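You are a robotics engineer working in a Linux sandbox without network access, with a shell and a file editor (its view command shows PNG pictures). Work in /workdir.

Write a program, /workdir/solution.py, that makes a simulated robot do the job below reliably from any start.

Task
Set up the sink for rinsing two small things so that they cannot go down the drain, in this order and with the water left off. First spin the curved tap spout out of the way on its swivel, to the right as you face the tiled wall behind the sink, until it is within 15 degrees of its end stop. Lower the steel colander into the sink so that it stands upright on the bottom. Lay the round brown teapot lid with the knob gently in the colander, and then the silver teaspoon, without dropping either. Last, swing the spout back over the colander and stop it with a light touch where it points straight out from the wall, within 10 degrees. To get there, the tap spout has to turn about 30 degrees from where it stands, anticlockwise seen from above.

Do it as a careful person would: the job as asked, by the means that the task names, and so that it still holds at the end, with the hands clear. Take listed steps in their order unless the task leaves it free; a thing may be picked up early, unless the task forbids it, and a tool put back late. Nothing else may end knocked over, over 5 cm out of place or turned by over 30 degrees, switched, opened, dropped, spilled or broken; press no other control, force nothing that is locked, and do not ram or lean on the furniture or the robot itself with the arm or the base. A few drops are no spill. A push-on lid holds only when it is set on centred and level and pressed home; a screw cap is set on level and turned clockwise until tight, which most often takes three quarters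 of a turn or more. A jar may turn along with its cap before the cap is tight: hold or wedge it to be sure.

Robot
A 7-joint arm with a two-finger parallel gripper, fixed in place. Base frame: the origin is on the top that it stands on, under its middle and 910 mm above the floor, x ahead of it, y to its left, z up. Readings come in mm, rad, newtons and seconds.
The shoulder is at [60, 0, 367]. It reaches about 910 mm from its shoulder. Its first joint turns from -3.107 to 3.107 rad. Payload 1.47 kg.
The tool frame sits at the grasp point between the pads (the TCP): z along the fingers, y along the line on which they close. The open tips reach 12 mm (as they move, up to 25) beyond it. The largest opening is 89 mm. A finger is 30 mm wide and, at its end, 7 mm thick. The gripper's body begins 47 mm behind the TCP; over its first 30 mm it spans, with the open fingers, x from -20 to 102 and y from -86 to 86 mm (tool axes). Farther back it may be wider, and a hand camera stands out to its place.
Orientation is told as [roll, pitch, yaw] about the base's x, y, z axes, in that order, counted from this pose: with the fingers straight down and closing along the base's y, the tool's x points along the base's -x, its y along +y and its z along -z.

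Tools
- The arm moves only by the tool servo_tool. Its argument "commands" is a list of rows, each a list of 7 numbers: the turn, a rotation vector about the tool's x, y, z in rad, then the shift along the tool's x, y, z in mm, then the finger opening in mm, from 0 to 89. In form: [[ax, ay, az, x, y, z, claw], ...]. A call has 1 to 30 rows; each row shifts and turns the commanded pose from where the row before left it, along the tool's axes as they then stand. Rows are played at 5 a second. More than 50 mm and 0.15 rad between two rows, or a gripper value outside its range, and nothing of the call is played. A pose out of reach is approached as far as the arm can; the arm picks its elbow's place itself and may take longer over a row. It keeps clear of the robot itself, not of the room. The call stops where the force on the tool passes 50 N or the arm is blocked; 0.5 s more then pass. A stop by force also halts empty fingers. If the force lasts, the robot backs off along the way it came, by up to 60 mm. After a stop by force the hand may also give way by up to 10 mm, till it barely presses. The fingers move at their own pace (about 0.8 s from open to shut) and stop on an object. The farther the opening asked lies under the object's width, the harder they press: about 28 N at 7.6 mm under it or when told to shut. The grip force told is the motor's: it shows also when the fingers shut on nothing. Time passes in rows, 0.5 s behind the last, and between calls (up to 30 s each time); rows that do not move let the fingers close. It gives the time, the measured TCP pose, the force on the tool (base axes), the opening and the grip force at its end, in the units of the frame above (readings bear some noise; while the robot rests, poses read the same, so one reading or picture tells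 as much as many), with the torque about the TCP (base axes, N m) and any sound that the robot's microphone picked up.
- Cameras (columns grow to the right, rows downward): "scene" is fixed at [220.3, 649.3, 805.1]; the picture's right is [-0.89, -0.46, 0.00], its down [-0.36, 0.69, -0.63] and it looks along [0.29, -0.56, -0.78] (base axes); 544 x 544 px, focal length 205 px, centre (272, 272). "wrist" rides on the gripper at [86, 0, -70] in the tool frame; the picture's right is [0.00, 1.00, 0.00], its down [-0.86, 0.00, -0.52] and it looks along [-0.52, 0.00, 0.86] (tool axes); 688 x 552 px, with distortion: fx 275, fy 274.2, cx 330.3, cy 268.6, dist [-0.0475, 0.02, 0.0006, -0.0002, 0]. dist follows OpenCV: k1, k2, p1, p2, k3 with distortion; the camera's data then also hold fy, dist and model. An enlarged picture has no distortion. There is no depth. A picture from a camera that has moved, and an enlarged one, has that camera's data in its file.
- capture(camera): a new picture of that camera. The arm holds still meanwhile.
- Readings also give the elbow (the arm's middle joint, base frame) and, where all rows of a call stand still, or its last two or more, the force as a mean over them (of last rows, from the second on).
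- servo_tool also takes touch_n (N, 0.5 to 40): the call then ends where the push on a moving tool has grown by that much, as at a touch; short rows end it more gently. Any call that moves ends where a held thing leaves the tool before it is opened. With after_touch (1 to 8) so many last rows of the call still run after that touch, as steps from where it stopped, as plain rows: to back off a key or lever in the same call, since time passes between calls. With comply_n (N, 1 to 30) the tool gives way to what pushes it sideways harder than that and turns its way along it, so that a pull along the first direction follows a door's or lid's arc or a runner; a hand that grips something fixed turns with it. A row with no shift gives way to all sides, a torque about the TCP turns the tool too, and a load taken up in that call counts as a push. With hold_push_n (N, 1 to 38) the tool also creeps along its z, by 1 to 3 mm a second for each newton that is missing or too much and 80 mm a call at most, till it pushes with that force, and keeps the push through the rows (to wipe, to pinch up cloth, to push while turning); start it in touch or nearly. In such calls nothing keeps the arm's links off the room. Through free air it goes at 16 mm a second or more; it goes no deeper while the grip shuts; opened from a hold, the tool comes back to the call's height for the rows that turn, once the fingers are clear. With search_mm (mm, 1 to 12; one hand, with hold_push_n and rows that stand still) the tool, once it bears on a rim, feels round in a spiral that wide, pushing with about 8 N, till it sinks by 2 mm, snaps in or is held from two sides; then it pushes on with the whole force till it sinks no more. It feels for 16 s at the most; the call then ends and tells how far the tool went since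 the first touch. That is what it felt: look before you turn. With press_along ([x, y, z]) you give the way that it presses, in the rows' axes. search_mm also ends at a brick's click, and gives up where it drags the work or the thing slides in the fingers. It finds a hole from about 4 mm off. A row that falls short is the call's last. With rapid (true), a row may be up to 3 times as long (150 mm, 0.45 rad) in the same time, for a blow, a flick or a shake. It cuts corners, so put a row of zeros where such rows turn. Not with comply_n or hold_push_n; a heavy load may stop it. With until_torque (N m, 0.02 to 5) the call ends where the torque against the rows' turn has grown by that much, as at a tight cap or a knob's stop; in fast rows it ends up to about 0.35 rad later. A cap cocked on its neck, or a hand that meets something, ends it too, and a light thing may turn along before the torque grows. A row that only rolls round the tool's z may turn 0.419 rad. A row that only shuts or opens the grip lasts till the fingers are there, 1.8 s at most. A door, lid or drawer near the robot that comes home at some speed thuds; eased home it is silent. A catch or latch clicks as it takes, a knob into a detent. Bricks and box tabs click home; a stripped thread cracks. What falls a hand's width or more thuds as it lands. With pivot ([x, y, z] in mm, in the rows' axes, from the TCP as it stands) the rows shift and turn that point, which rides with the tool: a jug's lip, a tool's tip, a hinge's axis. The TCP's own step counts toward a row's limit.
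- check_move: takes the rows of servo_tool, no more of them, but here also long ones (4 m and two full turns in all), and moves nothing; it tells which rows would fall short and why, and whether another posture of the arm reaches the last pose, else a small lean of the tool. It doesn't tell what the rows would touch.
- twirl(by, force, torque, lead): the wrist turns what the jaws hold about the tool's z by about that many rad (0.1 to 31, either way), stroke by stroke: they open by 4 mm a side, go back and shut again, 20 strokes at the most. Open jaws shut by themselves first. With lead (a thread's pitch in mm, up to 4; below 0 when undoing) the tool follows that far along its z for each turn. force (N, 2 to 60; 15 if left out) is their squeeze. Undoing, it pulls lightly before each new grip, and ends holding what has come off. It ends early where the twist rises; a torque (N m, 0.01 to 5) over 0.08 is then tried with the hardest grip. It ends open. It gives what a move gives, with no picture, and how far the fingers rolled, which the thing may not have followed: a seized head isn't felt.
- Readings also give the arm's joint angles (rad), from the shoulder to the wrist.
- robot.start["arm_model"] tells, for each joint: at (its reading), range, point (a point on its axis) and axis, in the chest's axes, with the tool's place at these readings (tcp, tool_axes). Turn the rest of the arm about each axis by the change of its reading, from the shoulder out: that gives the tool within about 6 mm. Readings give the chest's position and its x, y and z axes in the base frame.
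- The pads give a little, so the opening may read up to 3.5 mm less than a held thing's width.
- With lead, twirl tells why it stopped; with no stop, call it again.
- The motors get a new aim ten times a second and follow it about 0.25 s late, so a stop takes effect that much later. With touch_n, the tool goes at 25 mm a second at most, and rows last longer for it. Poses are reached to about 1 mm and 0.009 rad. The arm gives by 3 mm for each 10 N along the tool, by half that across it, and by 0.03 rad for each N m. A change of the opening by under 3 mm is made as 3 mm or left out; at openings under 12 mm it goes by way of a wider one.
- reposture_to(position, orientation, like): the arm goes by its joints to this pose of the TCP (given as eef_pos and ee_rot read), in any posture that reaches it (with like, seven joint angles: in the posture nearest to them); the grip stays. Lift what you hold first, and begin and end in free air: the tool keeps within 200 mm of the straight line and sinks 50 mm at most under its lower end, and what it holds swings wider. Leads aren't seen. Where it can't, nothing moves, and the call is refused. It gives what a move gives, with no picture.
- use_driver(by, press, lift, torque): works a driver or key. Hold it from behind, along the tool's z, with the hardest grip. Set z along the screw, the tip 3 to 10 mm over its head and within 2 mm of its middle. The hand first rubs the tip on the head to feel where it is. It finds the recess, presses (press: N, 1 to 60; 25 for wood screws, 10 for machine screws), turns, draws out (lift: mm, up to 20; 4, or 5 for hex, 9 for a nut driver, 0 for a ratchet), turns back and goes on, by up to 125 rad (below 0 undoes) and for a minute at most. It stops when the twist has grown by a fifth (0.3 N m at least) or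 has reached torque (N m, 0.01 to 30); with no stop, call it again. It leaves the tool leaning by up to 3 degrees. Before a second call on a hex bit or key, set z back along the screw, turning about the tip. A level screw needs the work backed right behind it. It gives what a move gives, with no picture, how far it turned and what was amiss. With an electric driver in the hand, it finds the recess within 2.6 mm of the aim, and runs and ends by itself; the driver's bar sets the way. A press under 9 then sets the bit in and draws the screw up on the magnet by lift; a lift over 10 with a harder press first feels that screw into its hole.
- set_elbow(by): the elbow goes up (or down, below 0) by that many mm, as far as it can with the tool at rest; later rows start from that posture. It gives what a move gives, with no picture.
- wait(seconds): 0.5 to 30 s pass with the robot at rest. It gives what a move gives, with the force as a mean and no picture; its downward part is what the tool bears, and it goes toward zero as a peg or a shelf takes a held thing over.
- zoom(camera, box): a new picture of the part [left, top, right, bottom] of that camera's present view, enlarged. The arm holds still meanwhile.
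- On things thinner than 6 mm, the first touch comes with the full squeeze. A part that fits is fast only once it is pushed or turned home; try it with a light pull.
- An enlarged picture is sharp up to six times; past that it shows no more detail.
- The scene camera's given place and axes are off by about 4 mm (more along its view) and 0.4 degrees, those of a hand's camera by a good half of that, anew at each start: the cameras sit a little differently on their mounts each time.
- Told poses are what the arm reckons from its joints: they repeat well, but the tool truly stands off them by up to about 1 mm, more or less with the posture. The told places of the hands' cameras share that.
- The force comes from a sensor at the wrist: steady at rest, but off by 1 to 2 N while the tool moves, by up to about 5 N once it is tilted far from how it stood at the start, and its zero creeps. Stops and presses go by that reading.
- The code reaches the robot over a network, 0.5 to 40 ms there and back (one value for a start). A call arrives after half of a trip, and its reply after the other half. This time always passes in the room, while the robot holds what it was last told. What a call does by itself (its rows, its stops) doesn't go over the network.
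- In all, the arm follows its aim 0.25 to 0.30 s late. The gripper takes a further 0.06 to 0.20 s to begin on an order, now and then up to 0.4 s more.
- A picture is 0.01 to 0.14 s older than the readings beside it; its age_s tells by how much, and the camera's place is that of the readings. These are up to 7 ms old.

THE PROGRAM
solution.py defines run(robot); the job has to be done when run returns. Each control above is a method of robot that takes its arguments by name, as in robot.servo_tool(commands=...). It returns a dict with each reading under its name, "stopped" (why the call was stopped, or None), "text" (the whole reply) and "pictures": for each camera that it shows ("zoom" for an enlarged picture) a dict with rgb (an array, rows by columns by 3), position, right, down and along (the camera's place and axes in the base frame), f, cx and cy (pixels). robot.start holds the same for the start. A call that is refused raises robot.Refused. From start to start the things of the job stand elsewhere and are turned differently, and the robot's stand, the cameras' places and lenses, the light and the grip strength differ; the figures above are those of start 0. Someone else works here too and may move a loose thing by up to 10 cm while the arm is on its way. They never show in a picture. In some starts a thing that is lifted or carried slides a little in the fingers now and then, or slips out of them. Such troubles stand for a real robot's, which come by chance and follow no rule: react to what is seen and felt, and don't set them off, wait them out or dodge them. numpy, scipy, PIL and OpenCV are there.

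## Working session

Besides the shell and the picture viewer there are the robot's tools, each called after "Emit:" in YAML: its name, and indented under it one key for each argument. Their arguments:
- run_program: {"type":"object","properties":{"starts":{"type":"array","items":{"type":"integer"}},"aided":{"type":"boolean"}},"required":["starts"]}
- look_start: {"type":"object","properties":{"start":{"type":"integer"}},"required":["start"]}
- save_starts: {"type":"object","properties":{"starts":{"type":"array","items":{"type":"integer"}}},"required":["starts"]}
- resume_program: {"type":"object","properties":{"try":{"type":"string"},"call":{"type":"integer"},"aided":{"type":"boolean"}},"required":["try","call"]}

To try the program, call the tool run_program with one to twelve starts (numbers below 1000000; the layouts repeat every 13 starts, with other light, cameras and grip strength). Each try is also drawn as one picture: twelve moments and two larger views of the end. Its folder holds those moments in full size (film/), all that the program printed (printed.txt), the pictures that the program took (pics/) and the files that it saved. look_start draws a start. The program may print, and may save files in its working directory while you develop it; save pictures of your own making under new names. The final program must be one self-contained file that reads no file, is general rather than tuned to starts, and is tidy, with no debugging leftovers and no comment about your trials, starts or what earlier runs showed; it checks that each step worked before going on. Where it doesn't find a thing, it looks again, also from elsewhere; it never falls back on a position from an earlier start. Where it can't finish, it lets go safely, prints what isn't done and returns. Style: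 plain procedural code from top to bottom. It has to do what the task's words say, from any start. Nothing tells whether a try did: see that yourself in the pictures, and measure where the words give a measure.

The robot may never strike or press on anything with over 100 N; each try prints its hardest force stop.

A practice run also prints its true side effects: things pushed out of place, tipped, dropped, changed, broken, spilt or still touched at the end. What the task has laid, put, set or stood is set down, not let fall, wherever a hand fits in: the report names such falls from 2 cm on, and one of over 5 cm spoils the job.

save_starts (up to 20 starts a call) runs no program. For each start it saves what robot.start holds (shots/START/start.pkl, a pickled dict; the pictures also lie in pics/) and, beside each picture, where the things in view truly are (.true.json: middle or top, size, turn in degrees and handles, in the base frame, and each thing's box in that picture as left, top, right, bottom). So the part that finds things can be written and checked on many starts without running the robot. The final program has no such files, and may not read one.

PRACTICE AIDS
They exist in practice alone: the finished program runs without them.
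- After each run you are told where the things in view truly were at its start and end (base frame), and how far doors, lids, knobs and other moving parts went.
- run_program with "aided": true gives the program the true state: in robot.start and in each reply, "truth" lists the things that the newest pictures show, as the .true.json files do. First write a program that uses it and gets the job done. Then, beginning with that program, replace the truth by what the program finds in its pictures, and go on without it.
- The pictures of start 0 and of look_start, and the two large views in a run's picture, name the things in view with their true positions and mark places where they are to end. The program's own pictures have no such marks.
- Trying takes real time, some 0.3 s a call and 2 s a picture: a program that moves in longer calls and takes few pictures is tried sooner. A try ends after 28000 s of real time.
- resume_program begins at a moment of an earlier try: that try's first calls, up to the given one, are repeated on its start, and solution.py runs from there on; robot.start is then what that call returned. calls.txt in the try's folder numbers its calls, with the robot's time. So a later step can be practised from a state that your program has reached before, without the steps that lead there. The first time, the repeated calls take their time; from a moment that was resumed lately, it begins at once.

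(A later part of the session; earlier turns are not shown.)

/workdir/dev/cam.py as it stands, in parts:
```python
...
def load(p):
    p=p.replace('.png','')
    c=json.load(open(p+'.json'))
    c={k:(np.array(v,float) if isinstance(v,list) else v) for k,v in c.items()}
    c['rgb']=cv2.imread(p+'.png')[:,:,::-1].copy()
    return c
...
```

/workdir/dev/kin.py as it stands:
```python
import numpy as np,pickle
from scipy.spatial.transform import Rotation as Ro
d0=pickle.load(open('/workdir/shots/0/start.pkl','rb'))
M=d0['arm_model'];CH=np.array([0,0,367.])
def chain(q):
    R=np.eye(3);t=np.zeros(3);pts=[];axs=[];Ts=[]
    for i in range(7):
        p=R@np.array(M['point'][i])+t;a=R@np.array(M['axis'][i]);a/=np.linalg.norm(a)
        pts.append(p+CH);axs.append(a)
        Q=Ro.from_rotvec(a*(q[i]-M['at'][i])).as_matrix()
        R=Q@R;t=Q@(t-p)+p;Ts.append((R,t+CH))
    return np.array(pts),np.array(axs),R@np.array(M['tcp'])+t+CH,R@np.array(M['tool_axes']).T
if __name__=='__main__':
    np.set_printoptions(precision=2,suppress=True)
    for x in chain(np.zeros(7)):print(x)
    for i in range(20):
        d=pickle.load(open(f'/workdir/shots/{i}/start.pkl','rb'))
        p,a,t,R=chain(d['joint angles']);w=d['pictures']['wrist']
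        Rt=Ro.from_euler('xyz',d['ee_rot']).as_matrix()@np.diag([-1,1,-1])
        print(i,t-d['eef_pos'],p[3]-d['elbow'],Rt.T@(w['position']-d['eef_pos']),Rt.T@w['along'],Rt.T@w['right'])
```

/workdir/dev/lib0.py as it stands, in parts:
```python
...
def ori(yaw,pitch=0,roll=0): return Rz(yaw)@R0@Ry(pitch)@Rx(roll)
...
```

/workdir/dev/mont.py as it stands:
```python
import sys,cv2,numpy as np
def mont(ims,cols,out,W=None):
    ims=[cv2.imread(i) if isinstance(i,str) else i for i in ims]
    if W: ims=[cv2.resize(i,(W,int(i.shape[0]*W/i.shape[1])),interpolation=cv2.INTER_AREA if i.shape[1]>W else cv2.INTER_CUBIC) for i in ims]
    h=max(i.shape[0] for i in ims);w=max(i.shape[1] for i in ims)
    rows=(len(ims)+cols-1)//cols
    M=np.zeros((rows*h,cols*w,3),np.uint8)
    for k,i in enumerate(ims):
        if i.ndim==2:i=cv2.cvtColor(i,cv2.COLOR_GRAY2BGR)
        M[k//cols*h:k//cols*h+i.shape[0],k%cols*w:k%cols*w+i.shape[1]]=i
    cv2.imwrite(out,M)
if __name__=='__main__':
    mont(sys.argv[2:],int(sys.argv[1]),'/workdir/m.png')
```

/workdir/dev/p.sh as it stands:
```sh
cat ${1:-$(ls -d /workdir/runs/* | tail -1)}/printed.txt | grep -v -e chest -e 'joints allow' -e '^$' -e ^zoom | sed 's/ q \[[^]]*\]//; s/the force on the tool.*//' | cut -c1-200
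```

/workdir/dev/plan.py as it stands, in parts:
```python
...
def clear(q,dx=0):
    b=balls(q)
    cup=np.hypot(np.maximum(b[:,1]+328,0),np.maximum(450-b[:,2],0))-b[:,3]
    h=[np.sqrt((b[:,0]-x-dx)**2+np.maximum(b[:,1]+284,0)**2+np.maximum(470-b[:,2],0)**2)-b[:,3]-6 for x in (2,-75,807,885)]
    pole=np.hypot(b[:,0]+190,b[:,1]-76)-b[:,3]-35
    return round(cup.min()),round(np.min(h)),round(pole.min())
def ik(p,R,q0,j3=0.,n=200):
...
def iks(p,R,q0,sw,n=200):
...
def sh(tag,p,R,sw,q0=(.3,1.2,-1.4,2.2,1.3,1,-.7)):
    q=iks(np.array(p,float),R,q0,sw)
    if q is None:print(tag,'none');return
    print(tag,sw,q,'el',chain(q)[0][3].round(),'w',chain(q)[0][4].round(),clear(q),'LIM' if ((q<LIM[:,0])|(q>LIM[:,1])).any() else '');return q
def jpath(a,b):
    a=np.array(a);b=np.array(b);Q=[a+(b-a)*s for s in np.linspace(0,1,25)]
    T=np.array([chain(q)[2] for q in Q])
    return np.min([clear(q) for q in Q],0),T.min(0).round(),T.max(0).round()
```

View /workdir/m.png

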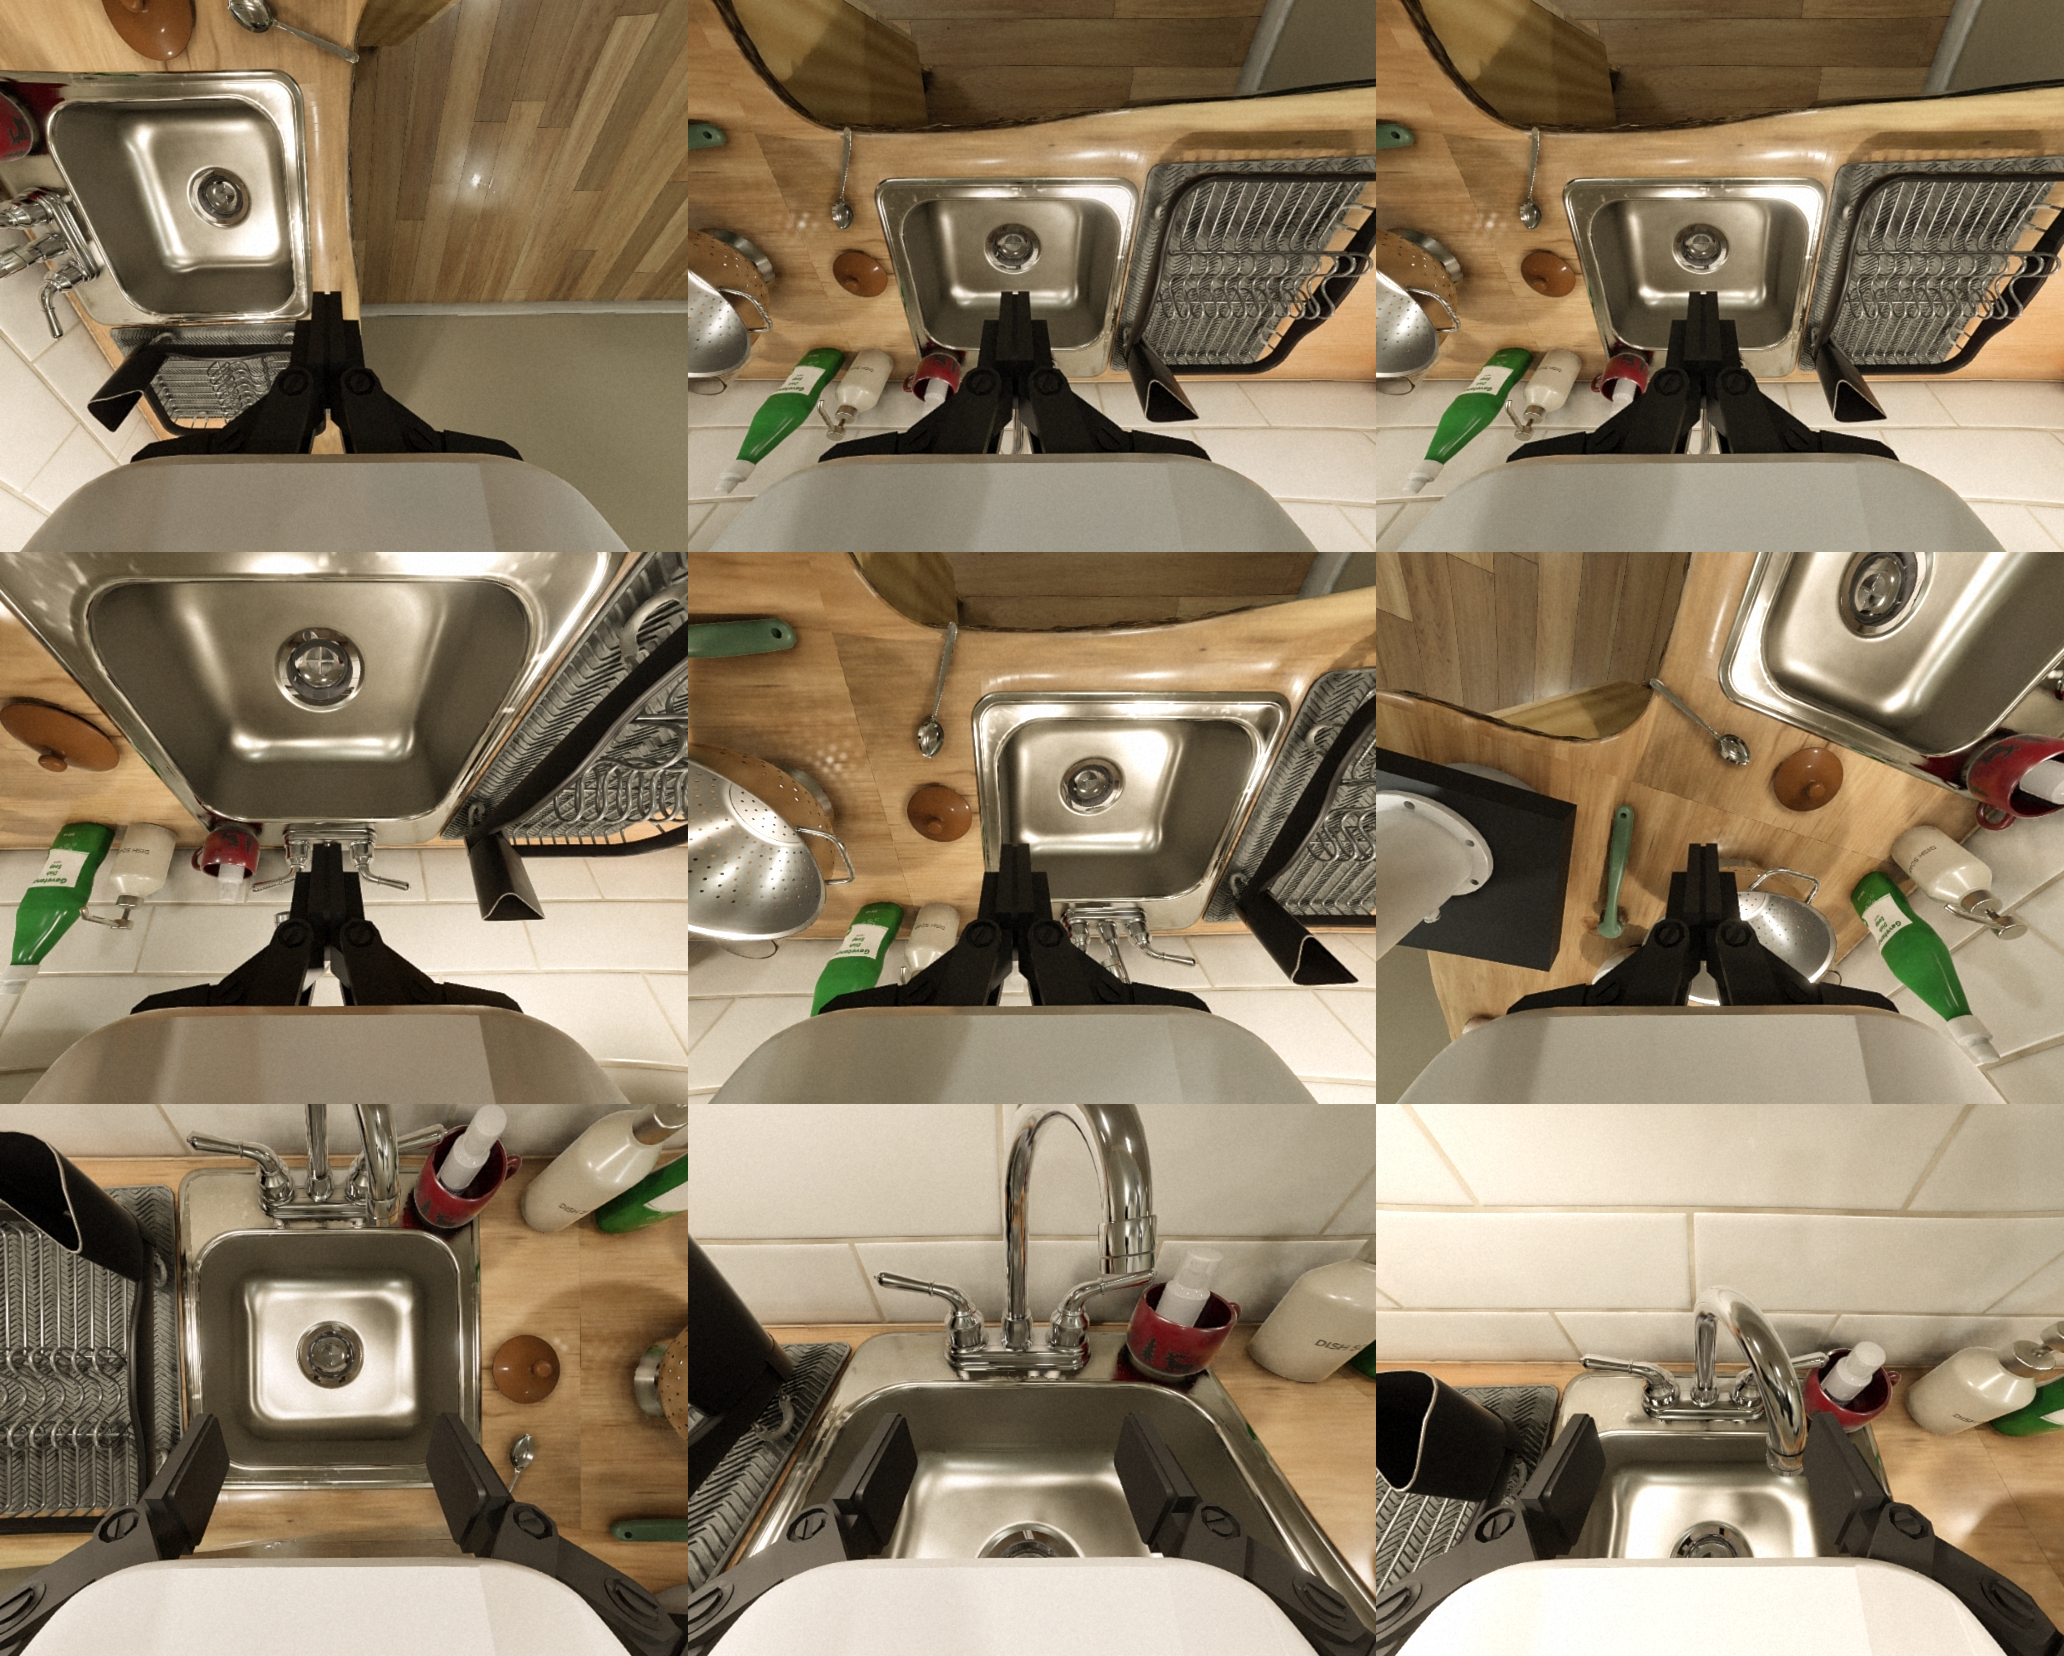

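```bash
cd /workdir/dev; cat > t1.py <<'E'
from plan import *
CAM=np.array([86.,0,-70])
seed=(.6,1.3,-1.5,2.2,1.3,1.3,-.2)
for yaw in (45,90,110):
  P=np.array([500,-20,330.]);qt=iks(P,ori(yaw),seed,78);print(yaw,qt)
  for i in range(20):
    d=pickle.load(open(f'/workdir/shots/{i}/start.pkl','rb'));q=np.array(d['joint angles'])
    p0=np.array(d['eef_pos']);worst=np.array(clear(q))
    for s in np.linspace(0,1,15):
        q=ik(p0+(np.array([520,20,330])-p0)*s,ori(0),q,None);worst=np.minimum(worst,clear(q))
    if i in(0,1,2,3,5,6,7,12,13,15,18):print(i,worst,q,*jpath(q,qt))
E
python3 t1.py
```

```text
45 [ 1.31  1.18 -1.94  2.04  1.05  1.69  1.51]
0 [ 46  94 151] [-1.35  0.89  1.8   2.   -0.87  1.47 -2.45] [ 49  94 151] [ 206. -105.   42.] [520.  77. 330.]
1 [163 187 151] [-1.3  -0.12  1.3   2.07  0.13  1.11 -3.2 ] [134 202 151] [397. -86. 110.] [520.  20. 330.]
2 [ 45 204 151] [-0.36 -0.03  0.4   2.07  0.01  1.1   3.17] [149 213 151] [411. -79. 142.] [520.  20. 330.]
3 [24 78 88] [-1.02 -0.06  1.04  2.07  0.06  1.11  3.14] [138 207 151] [394. -86. 113.] [520.  20. 330.]
5 [ 22 144  94] [-0.7  -0.04  0.73  2.07  0.03  1.11  3.16] [143 210 151] [400. -84. 125.] [520.  20. 330.]
6 [ 48 159  81] [-0.67 -0.04  0.7   2.07  0.03  1.11  3.16] [144 211 151] [401. -83. 126.] [520.  20. 330.]
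7 [177 227 151] [-1.71 -0.9   1.34  2.    0.87  1.48  2.53] [ 49 200 123] [467. -65. 196.] [520.  55. 508.]
12 [17 70 97] [-1.18 -0.08  1.2   2.07  0.09  1.11  3.12] [135 204 151] [393. -86. 110.] [520.  20. 330.]
13 [135 227 151] [-1.72 -0.94  1.32  1.99  0.9   1.51  2.51] [ 44 198 118] [469. -65. 200.] [520.  59. 521.]
15 [ 53 180  89] [-0.65 -0.04  0.69  2.07  0.03  1.11  3.16] [144 211 151] [402. -83. 127.] [520.  20. 330.]
18 [ 90 101 151] [ 1.71 -0.64 -1.4   2.03 -0.65  1.3  -2.6 ] [ 94 101 151] [434. -25. 319.] [520.  20. 330.]
90 [ 1.31  1.18 -1.94  2.04  1.05  1.69  0.73]
0 [ 46  94 151] [-1.35  0.89  1.8   2.   -0.87  1.47 -2.45] [ 49  94 151] [ 206. -105.   42.] [520.  77. 330.]
1 [163 187 151] [-1.3  -0.12  1.3   2.07  0.13  1.11 -3.2 ] [134 202 151] [397. -86. 110.] [520.  20. 330.]
2 [ 45 204 151] [-0.36 -0.03  0.4   2.07  0.01  1.1   3.17] [149 213 151] [411. -79. 142.] [520.  20. 330.]
3 [24 78 88] [-1.02 -0.06  1.04  2.07  0.06  1.11  3.14] [138 207 151] [394. -86. 113.] [520.  20. 330.]
5 [ 22 144  94] [-0.7  -0.04  0.73  2.07  0.03  1.11  3.16] [143 210 151] [400. -84. 125.] [520.  20. 330.]
6 [ 48 159  81] [-0.67 -0.04  0.7   2.07  0.03  1.11  3.16] [144 211 151] [401. -83. 126.] [520.  20. 330.]
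7 [177 227 151] [-1.71 -0.9   1.34  2.    0.87  1.48  2.53] [ 49 200 123] [467. -65. 196.] [520.  55. 508.]
12 [17 70 97] [-1.18 -0.08  1.2   2.07  0.09  1.11  3.12] [135 204 151] [393. -86. 110.] [520.  20. 330.]
13 [135 227 151] [-1.72 -0.94  1.32  1.99  0.9   1.51  2.51] [ 45 198 118] [469. -65. 200.] [520.  59. 521.]
15 [ 53 180  89] [-0.65 -0.04  0.69  2.07  0.03  1.11  3.16] [144 211 151] [401. -83. 127.] [520.  20. 330.]
18 [ 90 101 151] [ 1.71 -0.64 -1.4   2.03 -0.65  1.3  -2.6 ] [ 94 101 151] [434. -25. 319.] [520.  20. 330.]
110 [ 1.31  1.18 -1.94  2.04  1.05  1.69  0.38]
0 [ 46  94 151] [-1.35  0.89  1.8   2.   -0.87  1.47 -2.45] [ 49  94 151] [ 206. -105.   42.] [520.  77. 330.]
1 [163 187 151] [-1.3  -0.12  1.3   2.07  0.13  1.11 -3.2 ] [134 202 151] [397. -86. 110.] [520.  20. 330.]
2 [ 45 204 151] [-0.36 -0.03  0.4   2.07  0.01  1.1   3.17] [149 213 151] [411. -79. 142.] [520.  20. 330.]
3 [24 78 88] [-1.02 -0.06  1.04  2.07  0.06  1.11  3.14] [138 207 151] [394. -86. 113.] [520.  20. 330.]
5 [ 22 144  94] [-0.7  -0.04  0.73  2.07  0.03  1.11  3.16] [143 210 151] [400. -84. 125.] [520.  20. 330.]
6 [ 48 159  81] [-0.67 -0.04  0.7   2.07  0.03  1.11  3.16] [144 211 151] [401. -83. 126.] [520.  20. 330.]
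7 [177 227 151] [-1.71 -0.9   1.34  2.    0.87  1.48  2.53] [ 49 200 123] [467. -65. 196.] [520.  55. 508.]
12 [17 70 97] [-1.18 -0.08  1.2   2.07  0.09  1.11  3.12] [135 204 151] [393. -86. 110.] [520.  20. 330.]
13 [135 227 151] [-1.72 -0.94  1.32  1.99  0.9   1.51  2.51] [ 45 198 118] [469. -65. 200.] [520.  59. 521.]
15 [ 53 180  89] [-0.65 -0.04  0.69  2.07  0.03  1.11  3.16] [144 211 151] [401. -83. 127.] [520.  20. 330.]
18 [ 90 101 151] [ 1.71 -0.64 -1.4   2.03 -0.65  1.3  -2.6 ] [ 94 101 151] [434. -25. 319.] [520.  20. 330.]
```

```bash
cd /workdir/dev; cat > t2.py <<'E'
from plan import *
CAM=np.array([86.,0,-70])
seed=(.6,1.3,-1.5,2.2,1.3,1.3,-.2)
def v(tag,c,R,sw=75):
    p=np.array(c)-R@CAM;print(p.round(),end=' ');sh(tag,p,R,sw,seed)
v('s1',(430,-330,330),ori(90,31))
v('s1',(430,-300,330),ori(90,20))
v('s2',(400,-280,300),ori(0,10))
v('s2',(450,-250,300),ori(-40,0))
v('s3',(560,-280,300),ori(170,10))
v('s3',(520,-330,300),ori(150,20))
for y in (45,60,80):
  for p in (30,45):v(f'c {y} {p}',(90,-320,330),ori(y,p))
v('lid',(240,-400,230),ori(45,20))
v('lid',(240,-400,230),ori(90,25))
v('spoon',(240,-260,230),ori(90,25))
v('spoon',(380,-230,230),ori(90,25))
v('in',(473,-404,220),ori(100,25))
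for a in (-5,10,25,45,63):
  for y0,k,pt in ((115,.5,55),(110,.6,55),(100,.7,45),(90,.8,40)):
    R=ori(y0+k*a,pt);p=np.array([482-104.5*np.sin(a/57.3),-596+104.5*np.cos(a/57.3),175])
    sh(f'tap {a} {y0} {pt}',p,R,70,seed)
E
python3 t2.py
```

```text
[ 430. -292.  226.] s1 75 [ 1.01  1.29 -1.58  2.36  1.21  0.86  0.3 ] el [255. 210. 448.] w [ 407. -103.  400.] (95, 227, 151) 
[ 430. -243.  235.] s1 75 [ 1.07  1.26 -1.7   2.35  1.16  1.11  0.32] el [239. 218. 462.] w [406. -91. 442.] (98, 227, 151) 
[ 473. -280.  216.] s2 75 [ 0.55  1.24 -1.59  1.84  1.08  1.55  1.87] el [324. 100. 462.] w [ 493. -207.  463.] (-4, 227, 151) 
[ 516. -305.  230.] s2 75 [ 0.47  1.23 -1.59  1.76  1.23  1.53  2.55] el [330.  78. 466.] w [ 495. -232.  477.] (-29, 227, 151) 
[ 489. -267.  216.] s3 75 [ 0.71  1.25 -1.65  2.11  1.42  1.42 -1.24] el [304. 141. 464.] w [ 435. -185.  455.] (16, 227, 151) 
[ 471. -302.  205.] s3 75 [ 0.75  1.28 -1.62  2.26  1.62  1.24 -1.05] el [301. 151. 455.] w [ 400. -184.  424.] (18, 227, 151) 
[ 118. -292.  226.] c 45 30 75 [ 1.    1.34 -1.8   2.9   1.02  0.94  0.57] el [255. 210. 447.] w [ 215. -137.  408.] (72, 134, 151) 
[  98. -312.  220.] c 45 45 75 [ 1.02  1.3  -1.55  2.95  1.01  0.64  0.76] el [253. 213. 443.] w [ 212. -124.  355.] (95, 134, 151) 
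[ 110. -286.  226.] c 60 30 75 [ 1.11  1.37 -1.83  3.02  1.17  0.89  0.24] el [232. 232. 440.] w [ 188. -115.  403.] (95, 134, 151) 
[  96. -310.  220.] c 60 45 75 [ 1.11  1.28 -1.49  3.05  1.39  0.51  0.32] el [232. 230. 446.] w [ 188. -103.  343.] (95, 134, 151) 
[  97. -281.  226.] c 80 30 75 [ 1.15  1.43 -1.91  3.13  1.38  0.92 -0.3 ] el [224. 241. 427.] w [ 152. -102.  404.] (95, 115, 151) 
[  92. -309.  220.] c 80 45 75 [ 1.15  1.28 -1.52  3.13  1.96  0.53 -0.46] el [223. 235. 450.] w [164. -95. 346.] (95, 134, 151) 
[ 280. -360.  135.] lid 75 [ 0.58  1.34 -1.44  2.36  1.27  1.03  0.69] el [328. 114. 428.] w [ 344. -227.  347.] (36, 227, 151) 
[ 240. -352.  130.] lid 75 [ 0.71  1.33 -1.39  2.65  1.8   0.87 -0.44] el [311. 149. 428.] w [ 272. -185.  325.] (74, 209, 151) 
[ 240. -212.  130.] spoon 75 [ 1.47  1.27 -1.37  2.99  1.69  0.81  0.08] el [138. 277. 442.] w [234. -39. 322.] (189, 227, 151) 
[ 380. -182.  130.] spoon 75 [ 1.36  1.33 -1.39  2.62  1.43  0.87  0.42] el [170. 270. 427.] w [349. -14. 324.] (216, 227, 151) 
[ 465. -356.  120.] in 75 [ 0.64  1.39 -1.34  2.12  1.57  0.85 -0.07] el [324. 132. 407.] w [ 440. -185.  312.] (78, 227, 151) 
tap -5 115 55 70 [ 0.35  1.39 -1.22  1.87  2.27  0.34 -0.92] el [351.  53. 402.] w [ 460. -258.  279.] (83, 227, 151) 
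tap -5 110 55 70 [ 0.35  1.41 -1.2   1.84  2.09  0.26 -0.67] el [351.  54. 395.] w [ 467. -252.  268.] (85, 227, 151) 
tap -5 100 45 70 [ 0.33  1.37 -1.25  1.84  1.45  0.42  0.01] el [351.  47. 408.] w [ 465. -265.  296.] (49, 227, 151) 
tap -5 90 40 70 [ 0.29  1.35 -1.28  1.77  1.14  0.58  0.39] el [351.  36. 416.] w [ 477. -278.  319.] (34, 227, 151) 
tap 10 115 55 70 [ 0.35  1.35 -1.26  2.    2.48  0.54 -1.25] el [349.  53. 416.] w [ 419. -270.  297.] (82, 227, 151) 
tap 10 110 55 70 [ 0.36  1.36 -1.25  1.97  2.43  0.45 -1.15] el [349.  55. 412.] w [ 430. -265.  291.] (83, 227, 151) 
tap 10 100 45 70 [ 0.34  1.35 -1.27  1.93  1.87  0.48 -0.55] el [349.  50. 416.] w [ 438. -271.  304.] (49, 227, 151) 
tap 10 90 40 70 [ 0.32  1.34 -1.29  1.89  1.54  0.54 -0.15] el [350.  44. 419.] w [ 445. -277.  316.] (34, 227, 151) 
tap 25 115 55 70 [ 0.31  1.32 -1.29  2.1   2.54  0.76 -1.46] el [349.  40. 425.] w [ 372. -291.  310.] (62, 227, 151) 
tap 25 110 55 70 [ 0.32  1.33 -1.28  2.08  2.54  0.7  -1.42] el [349.  43. 424.] w [ 380. -287.  307.] (65, 227, 151) 
tap 25 100 45 70 [ 0.31  1.32 -1.3   2.02  2.13  0.64 -0.99] el [349.  40. 426.] w [ 400. -291.  320.] (49, 227, 151) 
tap 25 90 40 70 [ 0.3   1.32 -1.31  1.97  1.86  0.62 -0.67] el [349.  37. 427.] w [ 412. -293.  326.] (34, 227, 151) 
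tap 45 115 55 70 [ 0.17  1.3  -1.32  2.14  2.52  1.05 -1.66] el [350.  -1. 432.] w [ 313. -332.  322.] (48, 227, 151) 
tap 45 110 55 70 [ 0.18  1.3  -1.32  2.14  2.53  1.04 -1.65] el [350.   0. 432.] w [ 314. -331.  321.] (48, 227, 151) 
tap 45 100 45 70 [ 0.19  1.29 -1.35  2.07  2.24  0.93 -1.38] el [349.   3. 437.] w [ 342. -334.  339.] (35, 227, 151) 
tap 45 90 40 70 [ 0.19  1.29 -1.35  2.02  2.07  0.87 -1.17] el [349.   4. 437.] w [ 358. -334.  345.] (33, 227, 151) 
tap 63 115 55 70 [-0.01  1.3  -1.33  2.08  2.45  1.28 -1.78] el [345. -53. 433.] w [ 269. -380.  330.] (40, 209, 151) 
tap 63 110 55 70 [-0.02  1.3  -1.33  2.07  2.44  1.31 -1.8 ] el [345. -57. 433.] w [ 266. -383.  331.] (40, 207, 151) 
tap 63 100 45 70 [ 0.01  1.28 -1.37  2.01  2.22  1.18 -1.62] el [344. -50. 440.] w [ 294. -386.  352.] (22, 215, 151) 
tap 63 90 40 70 [ 0.02  1.28 -1.38  1.97  2.1   1.12 -1.48] el [344. -46. 442.] w [ 311. -386.  359.] (17, 227, 151) 
```

```bash
cd /workdir; sh dev/p.sh runs/007_start3 | cut -c1-190 | head -50;  python3 dev/mont.py 3 runs/007_start3/pics/{006,009,011,015,019,024,031,033,038}_wrist.png
```

```text
 t 0.0 [198.0, -252.0, 312.6] [0.0, 0.0, 0.0] sw 4 F [0.0, 0.0, 0.0] T [0.0, 0.0, 0.0] w 88.7 0.1  
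go [480 -60 330] t 2.5 [479.8, -60.1, 329.8] [0.0, 0.002, 0.0] sw 10 F [0.0, 0.0, 0.2] T [0.01, 0.0, 0.01] w 88.7 0.2  
rep t 6.7 [480.0, -59.8, 330.0] [0.0, 0.003, 1.92] sw 72 F [0.1, -0.2, -0.3] T [0.02, 0.01, 0.01] w 88.7 0.1  
go [ 450 -250  230] t 8.4 [449.5, -249.9, 229.5] [0.004, 0.515, 2.004] sw 76 F [0.0, 0.2, 0.1] T [-0.03, -0.01, -0.02] w 88.7 0.1  
go [ 412.2 -446.3  210. ] t 10.2 [413.5, -446.2, 210.2] [-0.011, 1.051, 2.002] sw 93 F [0.1, 0.4, 0.0] T [-0.02, 0.01, -0.05] w 32.3 0.2  
   TRUE tap spout [464.0, -558.0, 161.0] 25.0 None None None [[458.0, -545.0, 203.0]]
   TRUE colander [20.0, -360.0, 63.0] None -180.0 0 [0.0, 125.0] [[-127.0, -360.0, 121.0], [167.0, -360.0, 121.0]]
   TRUE teapot lid [228.0, -378.0, 20.0] None -1.0 0 [0.0, 40.0] [[228.0, -378.0, 36.0]]
   TRUE teaspoon [249.0, -231.0, 7.0] None -109.0 0 [0.0, 14.0] [[255.0, -213.0, 7.0]]
go [ 437.8 -501.3  175. ] t 13.5 [438.0, -502.1, 175.0] [0.007, 1.045, 2.014] sw 94 F [-0.1, 0.2, 0.4] T [0.02, 0.03, -0.03] w 32.3 0.0  
   TRUE tap spout [464.0, -558.0, 161.0] 25.0 None None None [[458.0, -545.0, 203.0]]
   TRUE colander [20.0, -360.0, 63.0] None -180.0 0 [0.0, 125.0] [[-127.0, -360.0, 121.0], [167.0, -360.0, 121.0]]
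   TRUE teapot lid [228.0, -378.0, 20.0] None -1.0 0 [0.0, 40.0] [[228.0, -378.0, 36.0]]
   TRUE teaspoon [249.0, -231.0, 7.0] None -109.0 0 [0.0, 14.0] [[255.0, -213.0, 7.0]]
path [ 429.8 -505.5  175. ] t 14.4 [430.0, -505.2, 175.2] [-0.007, 1.049, 2.089] sw 95 F [0.8, 1.2, 0.0] T [0.02, 0.01, -0.02] w 32.3 0.5  
 [341.2, 76.8, 306.0]
   TRUE tap spout [463.0, -559.0, 161.0] 26.9 None None None [[457.0, -546.0, 203.0]]
   TRUE colander [20.0, -360.0, 63.0] None -180.0 0 [0.0, 125.0] [[-127.0, -360.0, 121.0], [167.0, -360.0, 121.0]]
   TRUE teapot lid [228.0, -378.0, 20.0] None -1.0 0 [0.0, 40.0] [[228.0, -378.0, 36.0]]
   TRUE teaspoon [249.0, -231.0, 7.0] None -109.0 0 [0.0, 14.0] [[255.0, -213.0, 7.0]]
path [ 422.1 -510.4  175. ] t 15.4 [421.4, -510.1, 175.0] [-0.002, 1.049, 2.178] sw 93 F [0.5, 0.9, 0.3] T [0.02, 0.02, -0.05] w 32.3 0.4  
7.0, 65.0, 319.0]
   TRUE tap spout [459.0, -561.0, 161.0] 32.4 None None None [[452.0, -549.0, 203.0]]
   TRUE colander [20.0, -360.0, 63.0] None -180.0 0 [0.0, 125.0] [[-127.0, -360.0, 121.0], [167.0, -360.0, 121.0]]
   TRUE teapot lid [228.0, -378.0, 20.0] None -1.0 0 [0.0, 40.0] [[228.0, -378.0, 36.0]]
   TRUE teaspoon [249.0, -231.0, 7.0] None -109.0 0 [0.0, 14.0] [[255.0, -213.0, 7.0]]
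path [ 414.8 -515.9  175. ] t 16.3 [415.2, -515.8, 175.4] [0.005, 1.046, 2.273] sw 92 F [0.5, 0.4, -0.2] T [-0.02, 0.01, -0.06] w 32.3 0.5  
 [350.1, 51.1, 326.0]
   TRUE tap spout [457.0, -562.0, 161.0] 36.9 None None None [[448.0, -551.0, 203.0]]
   TRUE colander [20.0, -360.0, 63.0] None -180.0 0 [0.0, 125.0] [[-127.0, -360.0, 121.0], [167.0, -360.0, 121.0]]
   TRUE teapot lid [228.0, -378.0, 20.0] None -1.0 0 [0.0, 40.0] [[228.0, -378.0, 36.0]]
   TRUE teaspoon [249.0, -231.0, 7.0] None -109.0 0 [0.0, 14.0] [[255.0, -213.0, 7.0]]
path [ 408.1 -522.1  175. ] t 17.2 [408.5, -522.0, 174.8] [0.005, 1.047, 2.362] sw 91 F [0.6, 0.6, 0.2] T [0.02, 0.07, -0.08] w 32.3 0.2  
 [353.9, 31.1, 332.0]
   TRUE tap spout [454.0, -565.0, 161.0] 42.1 None None None [[444.0, -554.0, 203.0]]
   TRUE colander [20.0, -360.0, 63.0] None -180.0 0 [0.0, 125.0] [[-127.0, -360.0, 121.0], [167.0, -360.0, 121.0]]
   TRUE teapot lid [228.0, -378.0, 20.0] None -1.0 0 [0.0, 40.0] [[228.0, -378.0, 36.0]]
   TRUE teaspoon [249.0, -231.0, 7.0] None -109.0 0 [0.0, 14.0] [[255.0, -213.0, 7.0]]
path [ 401.9 -528.8  175. ] t 18.2 [401.1, -528.9, 174.5] [0.0, 1.049, 2.438] sw 90 F [0.1, 0.2, 0.0] T [-0.02, 0.0, -0.05] w 32.3 0.1  
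[356.1, 9.1, 339.9]
   TRUE tap spout [451.0, -568.0, 161.0] 48.0 None None None [[440.0, -559.0, 203.0]]
   TRUE colander [20.0, -360.0, 63.0] None -180.0 0 [0.0, 125.0] [[-127.0, -360.0, 121.0], [167.0, -360.0, 121.0]]
   TRUE teapot lid [228.0, -378.0, 20.0] None -1.0 0 [0.0, 40.0] [[228.0, -378.0, 36.0]]
   TRUE teaspoon [249.0, -231.0, 7.0] None -109.0 0 [0.0, 14.0] [[255.0, -213.0, 7.0]]
path [ 396.4 -536.1  175. ] t 19.1 [397.2, -536.5, 174.8] [-0.002, 1.047, 2.531] sw 88 F [0.5, 1.1, 0.4] T [0.01, 0.01, -0.06] w 32.3 0.5  
[357.0, -17.1, 348.1]
   TRUE tap spout [449.0, -570.0, 161.0] 52.2 None None None [[438.0, -562.0, 203.0]]
   TRUE colander [20.0, -360.0, 63.0] None -180.0 0 [0.0, 125.0] [[-127.0, -360.0, 121.0], [167.0, -360.0, 121.0]]
   TRUE teapot lid [228.0, -378.0, 20.0] None -1.0 0 [0.0, 40.0] [[228.0, -378.0, 36.0]]
   TRUE teaspoon [249.0, -231.0, 7.0] None -109.0 0 [0.0, 14.0] [[255.0, -213.0, 7.0]]
```

View /workdir/m.png

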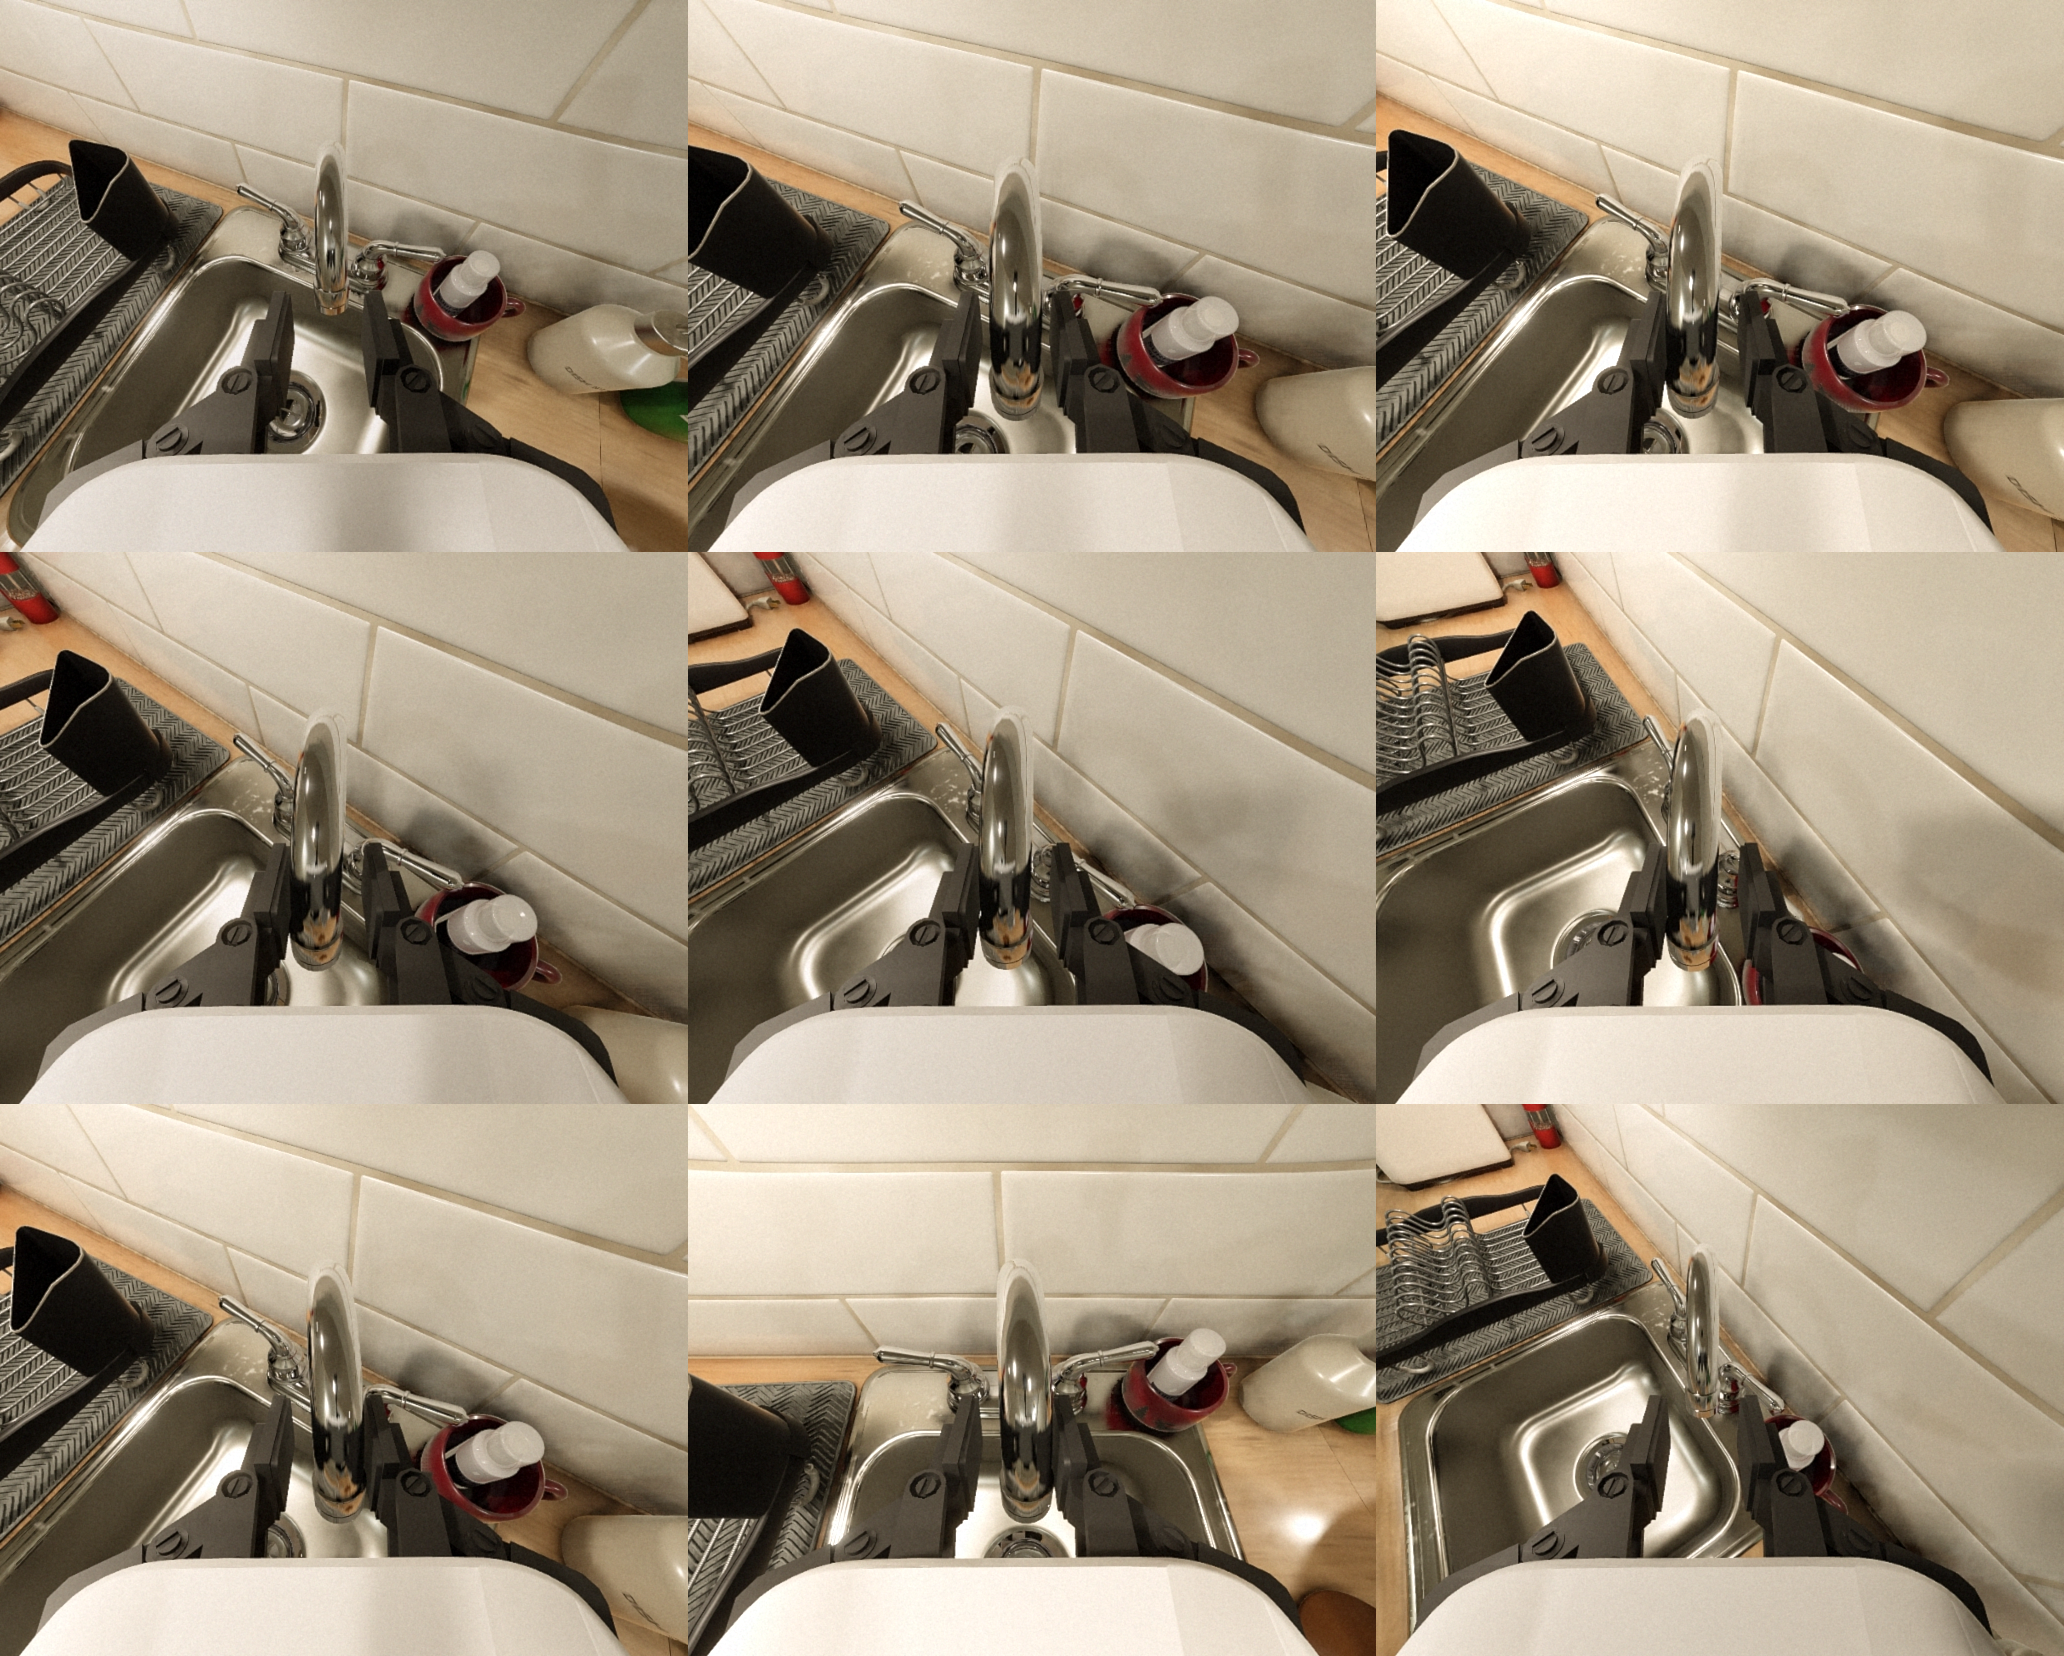

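```bash
cd /workdir; cat > dev/aided1.py <<'E'
import numpy as np, pickle
from scipy.spatial.transform import Rotation
DOWN=np.diag([-1.,1,-1]);CAM=np.array([86.,0,-70]);UP=np.array([0,0,1.])
S={}
def rot(ax,d): return Rotation.from_euler(ax,d,degrees=True).as_matrix()
def ori(yaw,pitch=0,roll=0): return rot('z',yaw)@DOWN@rot('y',pitch)@rot('x',roll)
def heading(d): return np.array([np.cos(np.radians(d)),np.sin(np.radians(d)),0])
def at(p,z): return np.array([p[0],p[1],z],float)
def note(r,tag=''):
    S['r']=r;S['p']=np.array(r['eef_pos']);S['R']=Rotation.from_euler('xyz',r['ee_rot']).as_matrix()@DOWN
    print(tag,'t',r['time'],r['eef_pos'],'el',np.round(r['elbow']),'q',np.round(r['joint angles'],1),'F',r['contact_force'],'w',r['gripper_width'],r['gripper_force'],('STOP '+r['stopped']) if r.get('stopped') else '',file=S['log'],flush=True)
    if r.get('stopped') or 'sound' in r or 'heard' in r.get('text',''):print('   TEXT',r['text'].replace('\n',' | ')[:900],file=S['log'],flush=True)
    return r
def path(robot,poses,claw=None,step=40,ang=.13,**k):
    if claw is not None:S['claw']=claw
    rows=[];p0,R0=S['p'],S['R']
    for p,R in poses:
        R=R0 if R is None else R
        p=np.array(p,float);rv=Rotation.from_matrix(R0.T@R).as_rotvec()
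        n=int(max(1,np.ceil(np.linalg.norm(p-p0)/step),np.ceil(np.linalg.norm(rv)/ang)))
        for i in range(n):
            Ri=R0@Rotation.from_rotvec(rv*i/n).as_matrix()
            rows.append([*map(float,rv/n),*map(float,Ri.T@(p-p0)/n),float(S['claw'])])
        p0,R0=p,R
    while rows:
        r=note(robot.servo_tool(commands=rows[:30],**k),f'go {np.round(p)}');rows=rows[30:]
        if r['stopped']:break
    return r['stopped']
def go(robot,p,R=None,**k): return path(robot,[(p,R)],**k)
def grip(robot,w):
    S['claw']=w;return note(robot.servo_tool(commands=[[0,0,0,0,0,0,w]]),'grip')['gripper_width']
def snap(robot,tag):
    r=robot.capture(camera='wrist');t=r.get('truth',[]);t=t.get('things',t) if isinstance(t,dict) else t
    if isinstance(t,dict):t=sum([v if isinstance(v,list) else [v] for v in t.values()],[])
    T={o['name']:o for o in t};S['T'].update(T);S['n']+=1
    pickle.dump(dict(pic=r['pictures']['wrist'],truth=T,all=dict(S['T']),p=S['p'],R=S['R'],w=r['gripper_width']),open(f"v{S['n']:02d}_{tag}.pkl",'wb'))
    print('  SNAP',S['n'],tag,*[f"{k[:8]}{o['centre']} {o.get('now',o.get('yaw'))}/{o.get('tilt','')}" for k,o in T.items() if k in('tap spout','colander','teapot lid','teaspoon')],file=S['log'],flush=True)
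    return S['T']
def look(robot,cam,R,tag,claw=89):
    go(robot,np.array(cam,float)-R@CAM,R,claw=claw);return snap(robot,tag)
def fork(pv,a,back=0):
    R=ori(104+.65*a,50);return at(pv,179)+102*heading(90+a)-back*R[:,2],R
def spout_look(robot,pv):
    look(robot,at(pv,300)+[-20,215,0],ori(100,45),'spout')
    return look(robot,at(pv,290)+[-115,185,0],ori(125,50),'spoutb')['tap spout']['now']
def swing(robot,pv,a,to):
    go(robot,*fork(pv,a,70),claw=36);snap(robot,'prefork');go(robot,*fork(pv,a),touch_n=4,step=10)
    n=int(abs(to-a)/4)+1;s=np.sign(to-a)
    path(robot,[fork(pv,x) for x in np.linspace(a,to+4.5*s,n+1)[1:]],touch_n=4);snap(robot,'forked')
    go(robot,*fork(pv,to));go(robot,*fork(pv,to,70),step=20)
def lost(stop): return stop and 'touch' not in stop
def run(robot):
    S.clear();S.update(T={},n=0,claw=89,log=open('log.txt','w'));note(robot.start)
    go(robot,[520,20,330])
    R=ori(90);e=[float(v) for v in Rotation.from_matrix(R@DOWN).as_euler('xyz')]
    note(robot.reposture_to(position=[500,-20,330],orientation=e,like=[1.31,1.18,-1.94,2.04,1.05,1.69,0.73]),'rep')
    T=look(robot,[430,-330,330],ori(90,28),'sink');c=np.array(T['sink']['top'])*[1,1,0]
    look(robot,c+[-130,60,250],ori(20,15),'sink')
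    look(robot,c+[80,60,260],ori(160,15),'sink')
    pv=c+[9,-191,0]
    a=spout_look(robot,pv);swing(robot,pv,a,56);spout_look(robot,pv)
    look(robot,c+[-230,70,300],ori(60,35),'counter')
    for k in range(3):
        T=look(robot,c+[-370,70,320],ori(45,35),'colander')
        o=T['colander'];m=at(o['centre'],0);h=(o['yaw']+90)%180-90
        R=ori(h+135,0,-20);p=at(m,117)+111*heading(h+45)
        go(robot,p-65*R[:,2],R,claw=40);o=snap(robot,'colhover')['colander']
        if np.linalg.norm(at(o['centre'],0)-m)>5:continue
        if go(robot,p,touch_n=4,step=10):go(robot,p-65*R[:,2]);continue
        w=grip(robot,0);snap(robot,'colgrip')
        if w<3:grip(robot,40);go(robot,p-65*R[:,2]);continue
        R=ori(135,0,-20);q=at(c,177)+111*heading(45)+[-2,0,0]
        if go(robot,p+60*UP,step=15):snap(robot,'lost');return
        note(robot.wait(seconds=.5),'wait');snap(robot,'colheld')
        if path(robot,[([q[0]-100,p[1],177],R),(q,R)],step=25):snap(robot,'lost');return
        note(robot.wait(seconds=.5),'wait');snap(robot,'colover')
        if go(robot,at(q,15),step=15):snap(robot,'lost');return
        go(robot,at(q,-35),touch_n=3,step=3);snap(robot,'coldown')
        go(robot,S['p']+5*R[:,1],claw=20);grip(robot,20)
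        go(robot,S['p']-60*R[:,2],step=12);go(robot,at(S['p'],110));break
    T=look(robot,c+[0,10,220],ori(90,25),'insink');m=at(T['colander']['centre'],0)
    for k in range(3):
        T=look(robot,c+[-220,20,240],ori(45,22),'lid');l=at(T['teapot lid']['centre'],0)
        go(robot,at(l,100),ori(0),claw=44);o=snap(robot,'lidhover')['teapot lid']
        if np.linalg.norm(at(o['centre'],0)-l)>4:continue
        go(robot,at(l,62));go(robot,at(l,48),touch_n=2,step=3)
        w=grip(robot,0);snap(robot,'lidgrip')
        if w<10:grip(robot,44);go(robot,at(l,100));continue
        if go(robot,at(l,78),step=10):snap(robot,'lost');return
        snap(robot,'lidheld')
        q=m+[26,0,0]
        if path(robot,[(at(m,78),None),(at(q,-45),None)],step=25):snap(robot,'lost');return
        snap(robot,'lidover')
        go(robot,at(q,-80),touch_n=2,step=3);snap(robot,'liddown');grip(robot,34);go(robot,at(q,100),step=25);break
    T=look(robot,c+[0,10,200],ori(90,25),'lidin');m=at(T['colander']['centre'],0)
    for k in range(3):
        T=look(robot,c+[-190,130,250],ori(90,25),'spoon');o=T['teaspoon'];s=at(o['centre'],0);y=o['yaw']%180
        p=s-8*heading(o['yaw']);R=ori(y);mid=(s-p)@R[:,0]
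        go(robot,at(p,85),R,claw=26);o=snap(robot,'spoonhover')['teaspoon']
        if np.linalg.norm(at(o['centre'],0)-s)>4:continue
        go(robot,at(p,38));go(robot,at(p,15),touch_n=2,step=3);go(robot,S['p']+2*UP)
        w=grip(robot,0);snap(robot,'spoongrip')
        if w<3:grip(robot,26);go(robot,at(p,85));continue
        if go(robot,at(p,55),step=10):snap(robot,'lost');return
        snap(robot,'spoonheld')
        R=ori(90,15);q=m+[-36,0,0]+(15-5-mid)*heading(-90)
        if path(robot,[(at(q,55),R),(at(q,-50),R)],step=25):snap(robot,'lost');return
        snap(robot,'spoonover')
        go(robot,at(q,-95),touch_n=1.5,step=3);snap(robot,'spoondown');grip(robot,16);snap(robot,'spoonfree');go(robot,at(q,100),step=20);break
    look(robot,c+[0,10,200],ori(90,25),'spoonin');look(robot,c+[-20,0,110],ori(90,25),'spoonin')
    go(robot,c+[-20,110,180])
    a=spout_look(robot,pv);swing(robot,pv,a,0);spout_look(robot,pv)
    look(robot,[430,-330,330],ori(90,28),'end')
E
cp dev/aided1.py solution.py
```

```text
(no output)
```

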